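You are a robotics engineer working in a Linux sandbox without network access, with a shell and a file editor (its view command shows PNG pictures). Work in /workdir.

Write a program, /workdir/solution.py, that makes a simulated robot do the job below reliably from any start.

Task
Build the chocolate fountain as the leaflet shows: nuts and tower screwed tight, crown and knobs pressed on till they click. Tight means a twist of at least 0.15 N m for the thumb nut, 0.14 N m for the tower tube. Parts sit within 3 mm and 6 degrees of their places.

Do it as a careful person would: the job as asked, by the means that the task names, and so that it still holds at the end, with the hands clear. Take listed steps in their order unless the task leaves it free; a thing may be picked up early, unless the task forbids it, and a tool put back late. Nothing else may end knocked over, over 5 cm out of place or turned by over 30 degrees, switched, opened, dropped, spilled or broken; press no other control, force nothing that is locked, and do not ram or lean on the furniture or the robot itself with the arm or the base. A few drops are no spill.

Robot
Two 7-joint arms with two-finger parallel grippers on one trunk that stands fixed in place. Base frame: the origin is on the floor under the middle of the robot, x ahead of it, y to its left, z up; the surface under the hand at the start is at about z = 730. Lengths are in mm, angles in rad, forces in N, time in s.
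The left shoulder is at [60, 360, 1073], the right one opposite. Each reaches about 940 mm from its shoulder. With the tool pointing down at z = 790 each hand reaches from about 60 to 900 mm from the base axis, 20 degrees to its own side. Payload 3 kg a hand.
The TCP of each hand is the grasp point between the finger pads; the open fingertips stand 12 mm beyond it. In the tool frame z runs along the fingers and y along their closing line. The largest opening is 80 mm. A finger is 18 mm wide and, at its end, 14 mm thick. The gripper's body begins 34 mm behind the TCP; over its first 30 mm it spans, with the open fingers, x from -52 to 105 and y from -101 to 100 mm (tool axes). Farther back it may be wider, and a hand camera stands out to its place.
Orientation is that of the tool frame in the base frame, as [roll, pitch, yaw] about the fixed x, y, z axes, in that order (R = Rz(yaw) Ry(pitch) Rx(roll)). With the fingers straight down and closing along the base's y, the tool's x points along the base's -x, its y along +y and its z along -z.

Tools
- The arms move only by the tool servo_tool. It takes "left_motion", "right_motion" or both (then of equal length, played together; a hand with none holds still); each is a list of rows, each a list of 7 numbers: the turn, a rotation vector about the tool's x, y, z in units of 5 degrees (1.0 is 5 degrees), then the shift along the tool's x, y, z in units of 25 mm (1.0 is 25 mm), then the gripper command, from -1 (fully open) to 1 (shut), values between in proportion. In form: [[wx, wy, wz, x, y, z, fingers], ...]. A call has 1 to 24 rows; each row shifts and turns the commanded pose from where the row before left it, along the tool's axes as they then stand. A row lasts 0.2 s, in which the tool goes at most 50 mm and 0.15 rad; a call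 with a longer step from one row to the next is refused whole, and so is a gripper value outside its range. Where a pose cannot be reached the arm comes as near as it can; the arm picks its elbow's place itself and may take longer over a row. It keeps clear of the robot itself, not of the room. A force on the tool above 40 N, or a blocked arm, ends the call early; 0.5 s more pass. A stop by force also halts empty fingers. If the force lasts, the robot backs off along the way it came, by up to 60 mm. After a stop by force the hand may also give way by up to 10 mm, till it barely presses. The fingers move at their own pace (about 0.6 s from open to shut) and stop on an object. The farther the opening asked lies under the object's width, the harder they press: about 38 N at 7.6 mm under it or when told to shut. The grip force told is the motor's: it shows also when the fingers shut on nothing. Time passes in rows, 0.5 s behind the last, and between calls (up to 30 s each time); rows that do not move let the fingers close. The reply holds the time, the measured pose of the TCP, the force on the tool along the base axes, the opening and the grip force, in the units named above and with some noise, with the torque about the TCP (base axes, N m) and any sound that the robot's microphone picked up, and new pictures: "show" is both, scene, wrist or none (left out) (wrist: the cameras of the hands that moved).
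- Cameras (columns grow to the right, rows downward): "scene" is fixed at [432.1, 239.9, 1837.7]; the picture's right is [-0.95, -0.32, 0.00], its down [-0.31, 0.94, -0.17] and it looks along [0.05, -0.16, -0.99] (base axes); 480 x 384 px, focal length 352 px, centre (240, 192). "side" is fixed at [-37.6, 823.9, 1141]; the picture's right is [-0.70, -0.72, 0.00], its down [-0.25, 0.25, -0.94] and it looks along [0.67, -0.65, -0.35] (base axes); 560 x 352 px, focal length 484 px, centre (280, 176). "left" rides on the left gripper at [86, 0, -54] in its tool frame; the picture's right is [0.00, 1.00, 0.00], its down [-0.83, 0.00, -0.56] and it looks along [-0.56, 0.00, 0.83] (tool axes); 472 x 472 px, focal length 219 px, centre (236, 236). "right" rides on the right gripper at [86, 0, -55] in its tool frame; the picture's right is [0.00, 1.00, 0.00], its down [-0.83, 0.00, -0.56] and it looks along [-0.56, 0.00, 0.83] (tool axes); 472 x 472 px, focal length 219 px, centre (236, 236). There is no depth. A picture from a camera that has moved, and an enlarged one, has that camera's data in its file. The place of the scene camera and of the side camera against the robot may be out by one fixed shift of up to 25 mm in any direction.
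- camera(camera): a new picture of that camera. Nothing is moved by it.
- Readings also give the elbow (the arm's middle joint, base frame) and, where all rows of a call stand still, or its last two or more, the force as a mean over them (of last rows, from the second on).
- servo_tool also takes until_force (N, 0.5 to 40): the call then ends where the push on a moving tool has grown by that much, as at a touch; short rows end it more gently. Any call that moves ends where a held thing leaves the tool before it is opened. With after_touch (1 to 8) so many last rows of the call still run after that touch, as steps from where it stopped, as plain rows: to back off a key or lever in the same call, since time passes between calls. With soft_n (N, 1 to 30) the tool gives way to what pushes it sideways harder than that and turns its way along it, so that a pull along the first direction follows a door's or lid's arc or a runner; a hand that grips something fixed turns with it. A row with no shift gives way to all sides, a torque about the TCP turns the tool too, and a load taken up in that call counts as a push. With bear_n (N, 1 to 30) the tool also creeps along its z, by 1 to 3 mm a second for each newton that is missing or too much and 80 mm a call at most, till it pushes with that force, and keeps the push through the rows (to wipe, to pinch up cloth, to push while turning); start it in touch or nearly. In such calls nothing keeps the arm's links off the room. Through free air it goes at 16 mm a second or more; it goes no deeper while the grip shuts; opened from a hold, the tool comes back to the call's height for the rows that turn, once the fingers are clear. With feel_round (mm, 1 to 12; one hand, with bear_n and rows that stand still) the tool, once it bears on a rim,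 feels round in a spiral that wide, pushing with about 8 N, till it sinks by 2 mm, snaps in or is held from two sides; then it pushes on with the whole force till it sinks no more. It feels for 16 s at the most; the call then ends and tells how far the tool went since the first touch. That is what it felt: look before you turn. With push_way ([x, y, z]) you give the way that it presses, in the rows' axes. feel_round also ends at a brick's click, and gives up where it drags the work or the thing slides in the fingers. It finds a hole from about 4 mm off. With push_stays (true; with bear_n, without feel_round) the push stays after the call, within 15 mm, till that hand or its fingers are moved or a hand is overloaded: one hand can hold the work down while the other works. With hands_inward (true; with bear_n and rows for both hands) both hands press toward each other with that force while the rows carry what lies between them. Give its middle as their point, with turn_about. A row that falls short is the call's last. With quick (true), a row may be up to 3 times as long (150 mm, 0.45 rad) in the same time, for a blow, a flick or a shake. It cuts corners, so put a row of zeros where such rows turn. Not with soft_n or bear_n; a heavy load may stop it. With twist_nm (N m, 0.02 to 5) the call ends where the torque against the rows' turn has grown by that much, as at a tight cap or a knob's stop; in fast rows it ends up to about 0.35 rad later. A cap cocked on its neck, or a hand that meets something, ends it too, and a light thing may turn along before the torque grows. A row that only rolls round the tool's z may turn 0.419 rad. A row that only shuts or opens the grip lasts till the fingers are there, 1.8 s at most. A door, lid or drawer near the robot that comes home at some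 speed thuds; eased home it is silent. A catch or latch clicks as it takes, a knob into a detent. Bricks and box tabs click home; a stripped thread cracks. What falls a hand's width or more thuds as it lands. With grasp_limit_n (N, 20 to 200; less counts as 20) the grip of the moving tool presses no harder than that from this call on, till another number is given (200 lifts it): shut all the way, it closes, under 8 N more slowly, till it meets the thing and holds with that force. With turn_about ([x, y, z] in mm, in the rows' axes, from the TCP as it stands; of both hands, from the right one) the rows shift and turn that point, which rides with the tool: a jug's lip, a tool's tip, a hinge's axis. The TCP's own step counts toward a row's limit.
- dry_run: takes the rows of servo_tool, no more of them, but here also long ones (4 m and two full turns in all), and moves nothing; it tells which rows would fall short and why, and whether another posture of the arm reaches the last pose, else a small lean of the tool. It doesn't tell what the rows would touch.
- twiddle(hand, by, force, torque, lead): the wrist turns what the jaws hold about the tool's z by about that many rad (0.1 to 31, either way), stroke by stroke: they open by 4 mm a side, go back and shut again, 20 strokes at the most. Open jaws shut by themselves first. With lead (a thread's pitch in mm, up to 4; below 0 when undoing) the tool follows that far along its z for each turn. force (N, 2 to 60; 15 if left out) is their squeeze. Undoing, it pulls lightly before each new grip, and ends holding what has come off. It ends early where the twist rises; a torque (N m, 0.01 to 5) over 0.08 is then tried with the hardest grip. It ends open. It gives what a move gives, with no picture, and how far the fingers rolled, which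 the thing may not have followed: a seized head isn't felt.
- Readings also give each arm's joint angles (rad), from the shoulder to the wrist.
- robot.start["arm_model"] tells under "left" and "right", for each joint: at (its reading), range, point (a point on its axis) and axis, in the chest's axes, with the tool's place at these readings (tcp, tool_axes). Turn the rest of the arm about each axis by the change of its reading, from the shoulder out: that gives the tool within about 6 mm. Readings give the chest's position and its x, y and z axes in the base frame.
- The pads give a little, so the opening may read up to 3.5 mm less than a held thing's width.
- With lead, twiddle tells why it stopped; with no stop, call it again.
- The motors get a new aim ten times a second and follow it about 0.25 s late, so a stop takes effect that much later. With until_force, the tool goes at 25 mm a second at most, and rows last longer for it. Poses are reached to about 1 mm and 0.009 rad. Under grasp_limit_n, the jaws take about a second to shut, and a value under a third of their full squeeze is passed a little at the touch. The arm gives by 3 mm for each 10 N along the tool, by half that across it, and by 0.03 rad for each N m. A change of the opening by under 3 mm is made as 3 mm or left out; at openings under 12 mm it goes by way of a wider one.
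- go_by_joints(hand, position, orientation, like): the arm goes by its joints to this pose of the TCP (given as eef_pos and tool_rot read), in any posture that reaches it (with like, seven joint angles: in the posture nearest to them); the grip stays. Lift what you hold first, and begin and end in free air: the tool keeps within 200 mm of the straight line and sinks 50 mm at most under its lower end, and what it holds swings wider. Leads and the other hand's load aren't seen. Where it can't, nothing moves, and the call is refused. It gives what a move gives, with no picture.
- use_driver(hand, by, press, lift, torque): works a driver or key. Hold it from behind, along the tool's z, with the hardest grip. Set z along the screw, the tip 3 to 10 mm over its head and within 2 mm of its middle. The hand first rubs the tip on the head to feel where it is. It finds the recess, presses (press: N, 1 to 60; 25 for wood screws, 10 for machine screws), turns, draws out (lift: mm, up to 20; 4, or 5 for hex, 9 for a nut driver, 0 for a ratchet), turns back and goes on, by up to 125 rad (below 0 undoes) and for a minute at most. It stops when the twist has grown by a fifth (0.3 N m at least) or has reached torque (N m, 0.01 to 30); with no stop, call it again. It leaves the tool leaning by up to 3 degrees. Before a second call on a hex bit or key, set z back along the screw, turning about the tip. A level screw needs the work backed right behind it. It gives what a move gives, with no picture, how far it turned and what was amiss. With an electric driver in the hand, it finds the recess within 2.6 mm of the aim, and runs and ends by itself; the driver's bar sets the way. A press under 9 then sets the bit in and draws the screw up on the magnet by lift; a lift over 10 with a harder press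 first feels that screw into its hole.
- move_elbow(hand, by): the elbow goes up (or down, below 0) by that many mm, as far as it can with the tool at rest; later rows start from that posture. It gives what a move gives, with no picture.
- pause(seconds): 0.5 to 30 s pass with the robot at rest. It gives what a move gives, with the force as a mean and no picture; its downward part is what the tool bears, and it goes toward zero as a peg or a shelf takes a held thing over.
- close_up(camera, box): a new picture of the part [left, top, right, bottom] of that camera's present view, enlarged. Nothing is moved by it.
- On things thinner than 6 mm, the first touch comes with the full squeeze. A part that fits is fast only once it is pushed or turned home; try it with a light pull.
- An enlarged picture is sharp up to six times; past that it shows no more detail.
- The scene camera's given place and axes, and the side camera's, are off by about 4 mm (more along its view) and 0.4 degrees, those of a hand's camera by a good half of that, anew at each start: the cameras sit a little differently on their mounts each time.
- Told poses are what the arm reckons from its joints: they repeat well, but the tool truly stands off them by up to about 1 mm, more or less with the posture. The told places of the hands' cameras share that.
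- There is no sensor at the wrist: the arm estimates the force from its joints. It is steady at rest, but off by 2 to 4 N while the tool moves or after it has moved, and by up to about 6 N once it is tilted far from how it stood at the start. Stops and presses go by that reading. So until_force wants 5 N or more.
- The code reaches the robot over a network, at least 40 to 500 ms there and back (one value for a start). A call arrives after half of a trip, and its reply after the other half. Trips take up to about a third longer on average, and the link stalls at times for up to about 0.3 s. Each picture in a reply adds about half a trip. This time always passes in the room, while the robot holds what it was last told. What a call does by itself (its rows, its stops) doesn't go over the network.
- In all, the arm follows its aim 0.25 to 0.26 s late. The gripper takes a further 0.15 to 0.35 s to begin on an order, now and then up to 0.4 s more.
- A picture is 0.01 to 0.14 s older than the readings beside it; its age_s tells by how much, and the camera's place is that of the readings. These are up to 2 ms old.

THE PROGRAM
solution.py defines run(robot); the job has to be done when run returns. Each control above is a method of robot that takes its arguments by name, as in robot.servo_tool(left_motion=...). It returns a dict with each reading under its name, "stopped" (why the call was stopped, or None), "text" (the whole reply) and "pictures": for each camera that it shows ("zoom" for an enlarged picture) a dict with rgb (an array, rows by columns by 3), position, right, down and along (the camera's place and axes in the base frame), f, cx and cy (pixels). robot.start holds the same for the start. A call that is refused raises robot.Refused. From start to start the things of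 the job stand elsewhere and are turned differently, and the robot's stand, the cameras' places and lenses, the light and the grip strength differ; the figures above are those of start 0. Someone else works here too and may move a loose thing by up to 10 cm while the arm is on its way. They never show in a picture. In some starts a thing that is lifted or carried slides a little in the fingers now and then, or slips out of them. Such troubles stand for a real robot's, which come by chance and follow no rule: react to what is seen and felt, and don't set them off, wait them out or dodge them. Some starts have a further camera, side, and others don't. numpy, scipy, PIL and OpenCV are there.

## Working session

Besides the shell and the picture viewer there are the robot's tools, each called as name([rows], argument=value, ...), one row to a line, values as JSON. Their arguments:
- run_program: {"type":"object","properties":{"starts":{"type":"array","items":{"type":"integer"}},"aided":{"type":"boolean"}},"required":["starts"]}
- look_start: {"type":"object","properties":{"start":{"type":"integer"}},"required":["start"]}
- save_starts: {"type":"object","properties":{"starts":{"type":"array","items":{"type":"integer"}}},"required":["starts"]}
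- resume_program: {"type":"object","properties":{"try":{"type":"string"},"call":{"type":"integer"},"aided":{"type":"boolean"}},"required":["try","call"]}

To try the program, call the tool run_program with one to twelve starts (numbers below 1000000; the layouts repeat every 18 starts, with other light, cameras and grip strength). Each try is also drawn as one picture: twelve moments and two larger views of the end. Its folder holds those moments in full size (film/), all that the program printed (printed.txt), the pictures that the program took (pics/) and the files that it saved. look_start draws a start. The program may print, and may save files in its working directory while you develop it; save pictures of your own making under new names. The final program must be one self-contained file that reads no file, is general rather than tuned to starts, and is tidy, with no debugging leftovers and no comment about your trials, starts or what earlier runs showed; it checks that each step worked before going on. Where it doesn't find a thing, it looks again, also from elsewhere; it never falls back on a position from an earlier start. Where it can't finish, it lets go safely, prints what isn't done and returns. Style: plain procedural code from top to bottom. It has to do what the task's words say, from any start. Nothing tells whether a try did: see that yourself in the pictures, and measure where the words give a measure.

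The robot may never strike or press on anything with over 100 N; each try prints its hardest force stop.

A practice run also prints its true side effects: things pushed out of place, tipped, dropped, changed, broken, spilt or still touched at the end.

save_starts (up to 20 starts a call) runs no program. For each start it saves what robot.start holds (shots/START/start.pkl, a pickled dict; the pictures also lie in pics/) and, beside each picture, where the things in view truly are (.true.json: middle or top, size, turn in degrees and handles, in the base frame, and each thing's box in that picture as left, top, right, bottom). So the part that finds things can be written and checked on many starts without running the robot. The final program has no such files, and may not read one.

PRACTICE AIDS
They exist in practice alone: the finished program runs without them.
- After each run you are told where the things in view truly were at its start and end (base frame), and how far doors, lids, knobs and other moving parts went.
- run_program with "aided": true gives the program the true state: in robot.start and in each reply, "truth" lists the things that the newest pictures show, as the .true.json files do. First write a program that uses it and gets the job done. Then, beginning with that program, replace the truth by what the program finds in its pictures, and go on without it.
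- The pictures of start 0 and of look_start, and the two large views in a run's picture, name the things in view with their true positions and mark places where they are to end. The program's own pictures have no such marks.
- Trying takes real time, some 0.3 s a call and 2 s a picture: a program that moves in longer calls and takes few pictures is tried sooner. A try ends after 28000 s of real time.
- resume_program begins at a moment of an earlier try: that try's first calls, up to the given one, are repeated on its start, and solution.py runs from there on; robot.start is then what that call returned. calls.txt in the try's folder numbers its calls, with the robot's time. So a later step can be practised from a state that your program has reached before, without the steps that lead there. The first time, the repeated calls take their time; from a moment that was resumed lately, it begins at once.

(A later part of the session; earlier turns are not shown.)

run_program(starts=[55,100,101,102,103,104,105,106], aided=true)

```text
start 55: the program ran to its end; ended at 394 s after 223 calls; force stops 0; side effects: none; picture: runs/032_start55/film.png
truly, at the start (base frame, mm): fountain base middle [689.0, -69.0, 767.0], turned -82.0 degrees; fountain basin middle [549.0, 199.0, 746.0], turned -87.0 degrees; shaft seal middle [515.0, -78.0, 734.0], turned 11.0 degrees; tower foot middle [821.0, 90.0, 741.0], turned 0.0 degrees; auger middle [836.0, -294.0, 814.0], turned -69.0 degrees; large tier middle [842.0, 248.0, 743.0], turned 13.0 degrees; spacer sleeve middle [509.0, 341.0, 737.0], turned -60.0 degrees; medium tier middle [853.0, -415.0, 742.0], turned -153.0 degrees; spacer sleeve middle [670.0, 336.0, 737.0], turned -91.0 degrees;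 small tier middle [589.0, -257.0, 741.0], turned -112.0 degrees; thumb nut middle [548.0, -378.0, 745.0], turned -27.0 degrees; thumb nut middle [733.0, -206.0, 745.0], turned -22.0 degrees; thumb nut middle [719.0, -481.0, 745.0], turned 96.0 degrees; tower tube middle [654.0, -465.0, 750.0], turned -164.0 degrees; crown middle [725.0, -343.0, 745.0], turned 175.0 degrees; heat knob middle [842.0, -115.0, 739.0], turned -162.0 degrees
truly, at the end (base frame, mm): fountain base middle [689.0, -69.0, 767.0], turned -82.0 degrees; fountain basin middle [549.0, 199.0, 746.0], turned -87.0 degrees; shaft seal middle [511.0, -76.0, 734.0], turned 7.0 degrees; tower foot middle [827.0, 19.0, 741.0], turned -127.0 degrees; auger middle [836.0, -294.0, 814.0], turned -69.0 degrees; large tier middle [843.0, 246.0, 743.0], turned 15.0 degrees; spacer sleeve middle [508.0, 340.0, 737.0], turned -60.0 degrees; medium tier middle [850.0, -412.0, 742.0], turned -153.0 degrees; spacer sleeve middle [669.0, 335.0, 737.0], turned -91.0 degrees; small tier middle [589.0, -253.0, 741.0], turned -112.0 degrees; thumb nut middle [521.0, -466.0, 745.0], turned -25.0 degrees; thumb nut middle [731.0, -203.0, 745.0], turned -41.0 degrees; thumb nut middle [719.0, -481.0, 745.0], turned 96.0 degrees; tower tube middle [654.0, -465.0, 750.0], turned -164.0 degrees; crown middle [727.0, -339.0, 745.0], turned 174.0 degrees; heat knob middle [842.0, -115.0, 739.0], turned -162.0 degrees
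carry 2 t69 thumb nut from [ 549. -373.] pick at [ 548.9 -372.7  761.4] the thumb nut is not properly  /  -> [([521.0, -466.0, 745.0], 0), ([733.0, -206.0, 745.0], 0), ([719.0, -481.0, 745.0], 0)]
carry 14 t331 foot from [818.  79.] out at [730.6 -47.4 860. ] the left hand did not get wher / l; the commanded pose is now the measured one -> [([827.0, 19.0, 741.0], 180)]
carries 17

start 100: the program ran to its end; ended at 435 s after 220 calls; force stops 0; side effects: none; picture: runs/032_start100/film.png
truly, at the start (base frame, mm): fountain base middle [501.0, -13.0, 767.0], turned -91.0 degrees; fountain basin middle [401.0, 225.0, 746.0], turned 0.0 degrees; shaft seal middle [670.0, -111.0, 734.0], turned 33.0 degrees; tower foot middle [588.0, 169.0, 741.0], turned -17.0 degrees; auger middle [685.0, -271.0, 814.0], turned -79.0 degrees; large tier middle [567.0, 365.0, 743.0], turned -91.0 degrees; spacer sleeve middle [422.0, 414.0, 737.0], turned -13.0 degrees; medium tier middle [525.0, -359.0, 742.0], turned 10.0 degrees; spacer sleeve middle [678.0, 323.0, 737.0], turned -9.0 degrees; small tier middle [392.0, -282.0, 741.0], turned -28.0 degrees; thumb nut middle [414.0, -136.0, 745.0], turned -79.0 degrees; thumb nut middle [361.0, -171.0, 745.0], turned 151.0 degrees; thumb nut middle [328.0, 1.0, 745.0], turned 13.0 degrees; tower tube middle [710.0, 17.0, 750.0], turned 113.0 degrees; crown middle [535.0, -249.0, 745.0], turned -133.0 degrees; heat knob middle [378.0, 105.0, 739.0], turned 10.0 degrees
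truly, at the end (base frame, mm): fountain base middle [501.0, -13.0, 767.0], turned -91.0 degrees; fountain basin middle [401.0, 225.0, 746.0], turned 0.0 degrees; shaft seal middle [670.0, -113.0, 734.0], turned 30.0 degrees; tower foot middle [586.0, 167.0, 741.0], turned -15.0 degrees; auger middle [685.0, -271.0, 814.0], turned -79.0 degrees; large tier middle [565.0, 364.0, 743.0], turned -95.0 degrees; spacer sleeve middle [421.0, 413.0, 737.0], turned -13.0 degrees; medium tier middle [526.0, -360.0, 742.0], turned 11.0 degrees; spacer sleeve middle [676.0, 322.0, 737.0], turned -10.0 degrees; small tier middle [397.0, -279.0, 741.0], turned -27.0 degrees; thumb nut middle [414.0, -137.0, 745.0], turned -80.0 degrees; thumb nut middle [362.0, -172.0, 745.0], turned 151.0 degrees; thumb nut middle [328.0, 1.0, 745.0], turned 12.0 degrees; tower tube middle [710.0, 17.0, 750.0], turned 113.0 degrees; crown middle [536.0, -249.0, 745.0], turned -133.0 degrees; heat knob middle [377.0, 107.0, 739.0], turned 11.0 degrees
carry 2 t54 small tier from [ 392. -282.] back at [ 391.8 -282.1  768.3] the right hand did not get whe / l; the commanded pose is now the measured one -> [([397.0, -279.0, 741.0], 0)]
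carry 6 t161 white knob from [344. -89.] pick at [344.  -88.6 748.1] the white knob is not properly /  -> [([378.0, 105.0, 739.0], 0)]
carries 17

start 101: the program ran to its end; ended at 373 s after 208 calls; force stops 0; side effects: none; picture: runs/032_start101/film.png
truly, at the start (base frame, mm): fountain base middle [609.0, 118.0, 767.0], turned -90.0 degrees; fountain basin middle [546.0, 359.0, 746.0], turned -90.0 degrees; shaft seal middle [421.0, 359.0, 734.0], turned 38.0 degrees; tower foot middle [731.0, 282.0, 741.0], turned -105.0 degrees; auger middle [767.0, -52.0, 814.0], turned -91.0 degrees; large tier middle [686.0, 525.0, 743.0], turned -88.0 degrees; spacer sleeve middle [449.0, 535.0, 737.0], turned -60.0 degrees; medium tier middle [691.0, -200.0, 742.0], turned -34.0 degrees; spacer sleeve middle [552.0, 499.0, 737.0], turned 71.0 degrees; small tier middle [524.0, -236.0, 741.0], turned -84.0 degrees; thumb nut middle [493.0, 232.0, 745.0], turned -49.0 degrees; thumb nut middle [452.0, 56.0, 745.0], turned 35.0 degrees; thumb nut middle [426.0, -146.0, 745.0], turned -41.0 degrees; tower tube middle [845.0, 108.0, 750.0], turned -15.0 degrees; crown middle [548.0, -105.0, 745.0], turned 179.0 degrees; heat knob middle [616.0, -102.0, 739.0], turned 21.0 degrees
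truly, at the end (base frame, mm): fountain base middle [609.0, 118.0, 767.0], turned -90.0 degrees; fountain basin middle [546.0, 359.0, 746.0], turned -90.0 degrees; shaft seal middle [422.0, 361.0, 734.0], turned 47.0 degrees; tower foot middle [732.0, 285.0, 741.0], turned -105.0 degrees; auger middle [767.0, -52.0, 814.0], turned -91.0 degrees; large tier middle [688.0, 528.0, 743.0], turned -90.0 degrees; spacer sleeve middle [449.0, 537.0, 737.0], turned -60.0 degrees; medium tier middle [692.0, -200.0, 742.0], turned -35.0 degrees; spacer sleeve middle [554.0, 501.0, 737.0], turned 71.0 degrees; small tier middle [523.0, -235.0, 741.0], turned -83.0 degrees; thumb nut middle [492.0, 233.0, 745.0], turned -48.0 degrees; thumb nut middle [451.0, 57.0, 745.0], turned 35.0 degrees; thumb nut middle [425.0, -144.0, 745.0], turned -41.0 degrees; tower tube middle [845.0, 108.0, 750.0], turned -15.0 degrees; crown middle [547.0, -103.0, 745.0], turned 179.0 degrees; heat knob middle [616.0, -101.0, 739.0], turned 21.0 degrees
carry 9 t217 seal from [421. 360.] pick at [420.8 360.6 743.1] the seal is not properly betwe /  -> [([422.0, 361.0, 734.0], 0)]
carries 16

start 102: the program ran to its end; ended at 367 s after 209 calls; force stops 0; side effects: none; picture: runs/032_start102/film.png
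truly, at the start (base frame, mm): fountain base middle [512.0, 25.0, 767.0], turned -84.0 degrees; fountain basin middle [414.0, 268.0, 746.0], turned -177.0 degrees; shaft seal middle [673.0, 126.0, 734.0], turned -42.0 degrees; tower foot middle [584.0, 242.0, 741.0], turned -126.0 degrees; auger middle [629.0, -204.0, 814.0], turned -84.0 degrees; large tier middle [586.0, 419.0, 743.0], turned -90.0 degrees; spacer sleeve middle [374.0, 419.0, 737.0], turned -143.0 degrees; medium tier middle [538.0, -337.0, 742.0], turned -1.0 degrees; spacer sleeve middle [474.0, 431.0, 737.0], turned 30.0 degrees; small tier middle [341.0, -327.0, 741.0], turned -9.0 degrees; thumb nut middle [421.0, -254.0, 745.0], turned 132.0 degrees; thumb nut middle [333.0, -25.0, 745.0], turned -91.0 degrees; thumb nut middle [730.0, -219.0, 745.0], turned -36.0 degrees; tower tube middle [681.0, -94.0, 750.0], turned -10.0 degrees; crown middle [406.0, -131.0, 745.0], turned -70.0 degrees; heat knob middle [352.0, 22.0, 739.0], turned -82.0 degrees
truly, at the end (base frame, mm): fountain base middle [512.0, 25.0, 767.0], turned -84.0 degrees; fountain basin middle [441.0, 315.0, 746.0], turned -178.0 degrees; shaft seal middle [672.0, 130.0, 734.0], turned -47.0 degrees; tower foot middle [584.0, 245.0, 741.0], turned -126.0 degrees; auger middle [629.0, -204.0, 814.0], turned -84.0 degrees; large tier middle [586.0, 421.0, 743.0], turned -90.0 degrees; spacer sleeve middle [373.0, 422.0, 737.0], turned -129.0 degrees; medium tier middle [538.0, -337.0, 742.0], turned -1.0 degrees; spacer sleeve middle [474.0, 436.0, 737.0], turned 37.0 degrees; small tier middle [404.0, -209.0, 741.0], turned -9.0 degrees; thumb nut middle [435.0, -266.0, 741.0], turned 50.0 degrees; thumb nut middle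 [334.0, -25.0, 745.0], turned -91.0 degrees; thumb nut middle [730.0, -220.0, 745.0], turned -36.0 degrees; tower tube middle [681.0, -94.0, 750.0], turned -10.0 degrees; crown middle [406.0, -133.0, 745.0], turned -69.0 degrees; heat knob middle [354.0, 19.0, 739.0], turned -79.0 degrees
carry 2 t57 small tier from [ 343. -327.] back at [ 386.9 -245.4  819.2] the left hand did not get wher / l; the commanded pose is now the measured one -> [([404.0, -209.0, 741.0], 0)]
carry 3 t88 thumb nut from [ 422. -254.] pick at [ 423.3 -254.3  769.2] the fingers met something on t /  the row's line, as far along as the tool got -> [([435.0, -266.0, 741.0], 74), ([333.0, -25.0, 745.0], 0), ([730.0, -219.0, 745.0], 0)]
carry 12 t296 sleeve from [475. 433.] pick at [476.7 433.6 773. ] the left hand has met somethin /  -> [([373.0, 422.0, 737.0], 0), ([474.0, 436.0, 737.0], 0)]
carry 13 t324 sleeve from [376. 421.] pick at [376.6 421.  771.7] the left hand has met somethin /  -> [([373.0, 422.0, 737.0], 0), ([474.0, 436.0, 737.0], 0)]
carries 15

start 103: the program ran to its end; ended at 407 s after 219 calls; force stops 0; side effects: none; picture: runs/032_start103/film.png
truly, at the start (base frame, mm): fountain base middle [628.0, 94.0, 767.0], turned -89.0 degrees; fountain basin middle [481.0, 290.0, 746.0], turned -86.0 degrees; shaft seal middle [728.0, 363.0, 734.0], turned -36.0 degrees; tower foot middle [724.0, 275.0, 741.0], turned -91.0 degrees; auger middle [661.0, -129.0, 814.0], turned -100.0 degrees; large tier middle [634.0, 475.0, 743.0], turned -88.0 degrees; spacer sleeve middle [397.0, 441.0, 737.0], turned 117.0 degrees; medium tier middle [676.0, -278.0, 742.0], turned 26.0 degrees; spacer sleeve middle [503.0, 464.0, 737.0], turned 143.0 degrees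; small tier middle [526.0, -258.0, 741.0], turned 13.0 degrees; thumb nut middle [514.0, -151.0, 745.0], turned 123.0 degrees; thumb nut middle [751.0, -142.0, 745.0], turned 122.0 degrees; thumb nut middle [407.0, -275.0, 745.0], turned -34.0 degrees; tower tube middle [604.0, -135.0, 750.0], turned -162.0 degrees; crown middle [434.0, -100.0, 745.0], turned 95.0 degrees; heat knob middle [499.0, -73.0, 739.0], turned -60.0 degrees
truly, at the end (base frame, mm): fountain base middle [628.0, 94.0, 767.0], turned -89.0 degrees; fountain basin middle [481.0, 290.0, 746.0], turned -86.0 degrees; shaft seal middle [724.0, 363.0, 734.0], turned -30.0 degrees; tower foot middle [721.0, 275.0, 741.0], turned -90.0 degrees; auger middle [661.0, -129.0, 814.0], turned -100.0 degrees; large tier middle [632.0, 475.0, 743.0], turned -90.0 degrees; spacer sleeve middle [394.0, 439.0, 737.0], turned 119.0 degrees; medium tier middle [674.0, -276.0, 742.0], turned 27.0 degrees; spacer sleeve middle [501.0, 463.0, 737.0], turned 143.0 degrees; small tier middle [526.0, -255.0, 741.0], turned 14.0 degrees; thumb nut middle [513.0, -148.0, 745.0], turned 122.0 degrees; thumb nut middle [750.0, -140.0, 745.0], turned 122.0 degrees; thumb nut middle [401.0, -268.0, 745.0], turned -34.0 degrees; tower tube middle [604.0, -135.0, 750.0], turned -162.0 degrees; crown middle [433.0, -95.0, 745.0], turned 97.0 degrees; heat knob middle [497.0, -69.0, 739.0], turned -60.0 degrees
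carry 1 t42 thumb nut from [ 401. -272.] pick at [ 401.4 -272.4  801.8] the thumb nut could not be lif / l; the commanded pose is now the measured one -> [([514.0, -151.0, 745.0], 0), ([751.0, -142.0, 745.0], 0), ([401.0, -268.0, 745.0], 0)]
carries 17

start 104: the program ran to its end; ended at 455 s after 209 calls; force stops 0; side effects: none; picture: runs/032_start104/film.png
truly, at the start (base frame, mm): fountain base middle [606.0, 12.0, 767.0], turned -86.0 degrees; fountain basin middle [546.0, 209.0, 746.0], turned -90.0 degrees; shaft seal middle [814.0, -19.0, 734.0], turned 38.0 degrees; tower foot middle [718.0, 218.0, 741.0], turned 36.0 degrees; auger middle [691.0, -242.0, 814.0], turned -99.0 degrees; large tier middle [722.0, 380.0, 743.0], turned -93.0 degrees; spacer sleeve middle [422.0, 166.0, 737.0], turned 91.0 degrees; medium tier middle [753.0, -343.0, 742.0], turned -91.0 degrees; spacer sleeve middle [504.0, 372.0, 737.0], turned -35.0 degrees; small tier middle [622.0, -365.0, 741.0], turned -33.0 degrees; thumb nut middle [456.0, 89.0, 745.0], turned 74.0 degrees; thumb nut middle [615.0, -264.0, 745.0], turned 71.0 degrees; thumb nut middle [796.0, -187.0, 745.0], turned -69.0 degrees; tower tube middle [420.0, -181.0, 750.0], turned -141.0 degrees; crown middle [415.0, -74.0, 745.0], turned 42.0 degrees; heat knob middle [472.0, -277.0, 739.0], turned -121.0 degrees
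truly, at the end (base frame, mm): fountain base middle [606.0, 12.0, 767.0], turned -86.0 degrees; fountain basin middle [546.0, 209.0, 746.0], turned -90.0 degrees; shaft seal middle [813.0, -19.0, 734.0], turned 39.0 degrees; tower foot middle [764.0, 152.0, 741.0], turned 33.0 degrees; auger middle [691.0, -242.0, 814.0], turned -99.0 degrees; large tier middle [722.0, 381.0, 743.0], turned -92.0 degrees; spacer sleeve middle [423.0, 165.0, 737.0], turned 91.0 degrees; medium tier middle [753.0, -344.0, 742.0], turned -91.0 degrees; spacer sleeve middle [505.0, 373.0, 737.0], turned -35.0 degrees; small tier middle [622.0, -365.0, 741.0], turned -33.0 degrees; thumb nut middle [454.0, 89.0, 745.0], turned 75.0 degrees; thumb nut middle [613.0, -264.0, 745.0], turned 70.0 degrees; thumb nut middle [795.0, -186.0, 745.0], turned -69.0 degrees; tower tube middle [420.0, -181.0, 750.0], turned -141.0 degrees; crown middle [413.0, -73.0, 745.0], turned 42.0 degrees; heat knob middle [469.0, -276.0, 739.0], turned -120.0 degrees
carry 10 t294 foot from [727. 208.] pick at [726.8 208.5 750.5] the foot is not properly betwe /  -> [([764.0, 152.0, 741.0], 0)]
carries 16

start 105: the program ran to its end; ended at 477 s after 224 calls; force stops 0; side effects: none; picture: runs/032_start105/film.png
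truly, at the start (base frame, mm): fountain base middle [566.0, -35.0, 767.0], turned -88.0 degrees; fountain basin middle [510.0, 160.0, 746.0], turned -92.0 degrees; shaft seal middle [378.0, 215.0, 734.0], turned -140.0 degrees; tower foot middle [695.0, 147.0, 741.0], turned -6.0 degrees; auger middle [615.0, -266.0, 814.0], turned -74.0 degrees; large tier middle [827.0, 309.0, 743.0], turned -119.0 degrees; spacer sleeve middle [657.0, 332.0, 737.0], turned -159.0 degrees; medium tier middle [596.0, -421.0, 742.0], turned -90.0 degrees; spacer sleeve middle [480.0, 347.0, 737.0], turned -33.0 degrees; small tier middle [465.0, -393.0, 741.0], turned 18.0 degrees; thumb nut middle [487.0, -180.0, 745.0], turned 102.0 degrees; thumb nut middle [399.0, -76.0, 745.0], turned -120.0 degrees; thumb nut middle [692.0, -375.0, 745.0], turned -73.0 degrees; tower tube middle [545.0, -234.0, 750.0], turned 175.0 degrees; crown middle [724.0, -288.0, 745.0], turned -176.0 degrees; heat knob middle [381.0, -223.0, 739.0], turned 19.0 degrees
truly, at the end (base frame, mm): fountain base middle [566.0, -35.0, 767.0], turned -88.0 degrees; fountain basin middle [510.0, 160.0, 746.0], turned -92.0 degrees; shaft seal middle [379.0, 216.0, 734.0], turned -142.0 degrees; tower foot middle [696.0, 147.0, 741.0], turned -6.0 degrees; auger middle [615.0, -266.0, 814.0], turned -74.0 degrees; large tier middle [829.0, 310.0, 743.0], turned -119.0 degrees; spacer sleeve middle [657.0, 333.0, 737.0], turned -157.0 degrees; medium tier middle [597.0, -421.0, 742.0], turned -90.0 degrees; spacer sleeve middle [481.0, 348.0, 737.0], turned -32.0 degrees; small tier middle [465.0, -394.0, 741.0], turned 17.0 degrees; thumb nut middle [488.0, -181.0, 745.0], turned 101.0 degrees; thumb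 nut middle [400.0, -77.0, 745.0], turned -119.0 degrees; thumb nut middle [693.0, -376.0, 745.0], turned -74.0 degrees; tower tube middle [545.0, -234.0, 750.0], turned 175.0 degrees; crown middle [723.0, -287.0, 745.0], turned -180.0 degrees; heat knob middle [381.0, -224.0, 739.0], turned 20.0 degrees
carry 7 t206 white knob from [383.  72.] pick at [382.8  72.6 748. ] the white knob is not properly /  -> [([381.0, -224.0, 739.0], 0)]
carries 17

start 106: the program ran to its end; ended at 363 s after 171 calls; force stops 0; side effects: none; picture: runs/032_start106/film.png
truly, at the start (base frame, mm): fountain base middle [682.0, -5.0, 767.0], turned -84.0 degrees; fountain basin middle [596.0, 209.0, 746.0], turned -90.0 degrees; shaft seal middle [848.0, -115.0, 734.0], turned 25.0 degrees; tower foot middle [764.0, 155.0, 741.0], turned 87.0 degrees; auger middle [713.0, -234.0, 813.0], turned -114.0 degrees; large tier middle [810.0, 303.0, 743.0], turned -94.0 degrees; spacer sleeve middle [514.0, 384.0, 737.0], turned 106.0 degrees; medium tier middle [943.0, -349.0, 742.0], turned -3.0 degrees; spacer sleeve middle [683.0, 370.0, 737.0], turned 71.0 degrees; small tier middle [694.0, -339.0, 741.0], turned -178.0 degrees; thumb nut middle [479.0, 89.0, 745.0], turned 22.0 degrees; thumb nut middle [560.0, -231.0, 745.0], turned -102.0 degrees; thumb nut middle [508.0, -237.0, 745.0], turned 179.0 degrees; tower tube middle [659.0, -181.0, 754.0], turned -132.0 degrees; crown middle [516.0, -361.0, 745.0], turned 80.0 degrees; heat knob middle [547.0, -134.0, 739.0], turned 37.0 degrees
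truly, at the end (base frame, mm): fountain base middle [682.0, -5.0, 767.0], turned -84.0 degrees; fountain basin middle [596.0, 209.0, 746.0], turned -90.0 degrees; shaft seal middle [848.0, -114.0, 734.0], turned 26.0 degrees; tower foot middle [760.0, 153.0, 741.0], turned 88.0 degrees; auger middle [714.0, -231.0, 813.0], turned -114.0 degrees; large tier middle [806.0, 301.0, 743.0], turned -92.0 degrees; spacer sleeve middle [514.0, 383.0, 737.0], turned 120.0 degrees; medium tier middle [945.0, -349.0, 742.0], turned -3.0 degrees; spacer sleeve middle [681.0, 370.0, 737.0], turned 52.0 degrees; small tier middle [696.0, -339.0, 741.0], turned -178.0 degrees; thumb nut middle [479.0, 90.0, 745.0], turned 22.0 degrees; thumb nut middle [560.0, -230.0, 745.0], turned -102.0 degrees; thumb nut middle [508.0, -236.0, 745.0], turned 179.0 degrees; tower tube middle [660.0, -178.0, 754.0], turned -130.0 degrees; crown middle [516.0, -361.0, 745.0], turned 80.0 degrees; heat knob middle [546.0, -128.0, 739.0], turned 38.0 degrees
carry 0 t17 crown from [ 518. -351.] pick at [ 518.8 -351.9  772.3] the fingers met something on t /  the row's line, as far along as the tool got -> [([516.0, -361.0, 745.0], 0)]
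carry 0 t36 medium tier from [ 941. -340.] pick at [ 942.1 -339.9  769.9] the fingers met something on t /  the row's line, as far along as the tool got -> [([945.0, -349.0, 742.0], 0)]
carry 0 t50 small tier from [ 695. -330.] pick at [ 696.2 -330.   765.3] the fingers met something on t /  the row's line, as far along as the tool got -> [([696.0, -339.0, 741.0], 0)]
carry 0 t63 white knob from [ 588. -310.] pick at [ 588.5 -310.2  760.3] the fingers met something on t /  the row's line, as far along as the tool got -> [([547.0, -134.0, 739.0], 0)]
carry 0 t75 thumb nut from [ 511. -229.] pick at [ 511.  -229.4  771.9] the fingers met something on t /  the row's line, as far along as the tool got -> [([479.0, 89.0, 745.0], 0), ([560.0, -231.0, 745.0], 0), ([508.0, -236.0, 745.0], 0)]
carry 0 t89 thumb nut from [ 562. -223.] pick at [ 563.2 -224.2  771.5] the fingers met something on t /  the row's line, as far along as the tool got -> [([479.0, 89.0, 745.0], 0), ([560.0, -230.0, 745.0], 0), ([508.0, -236.0, 745.0], 0)]
carry 1 t134 seal from [ 848. -107.] pick at [ 848.2 -107.1  752.2] the fingers met something on t /  the row's line, as far along as the tool got -> [([848.0, -114.0, 734.0], 0)]
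carry 1 t147 thumb nut from [482.  97.] pick at [483.   96.  772.4] the fingers met something on t /  the row's line, as far along as the tool got -> [([479.0, 90.0, 745.0], 0), ([560.0, -230.0, 745.0], 0), ([508.0, -236.0, 745.0], 0)]
carries 9
```

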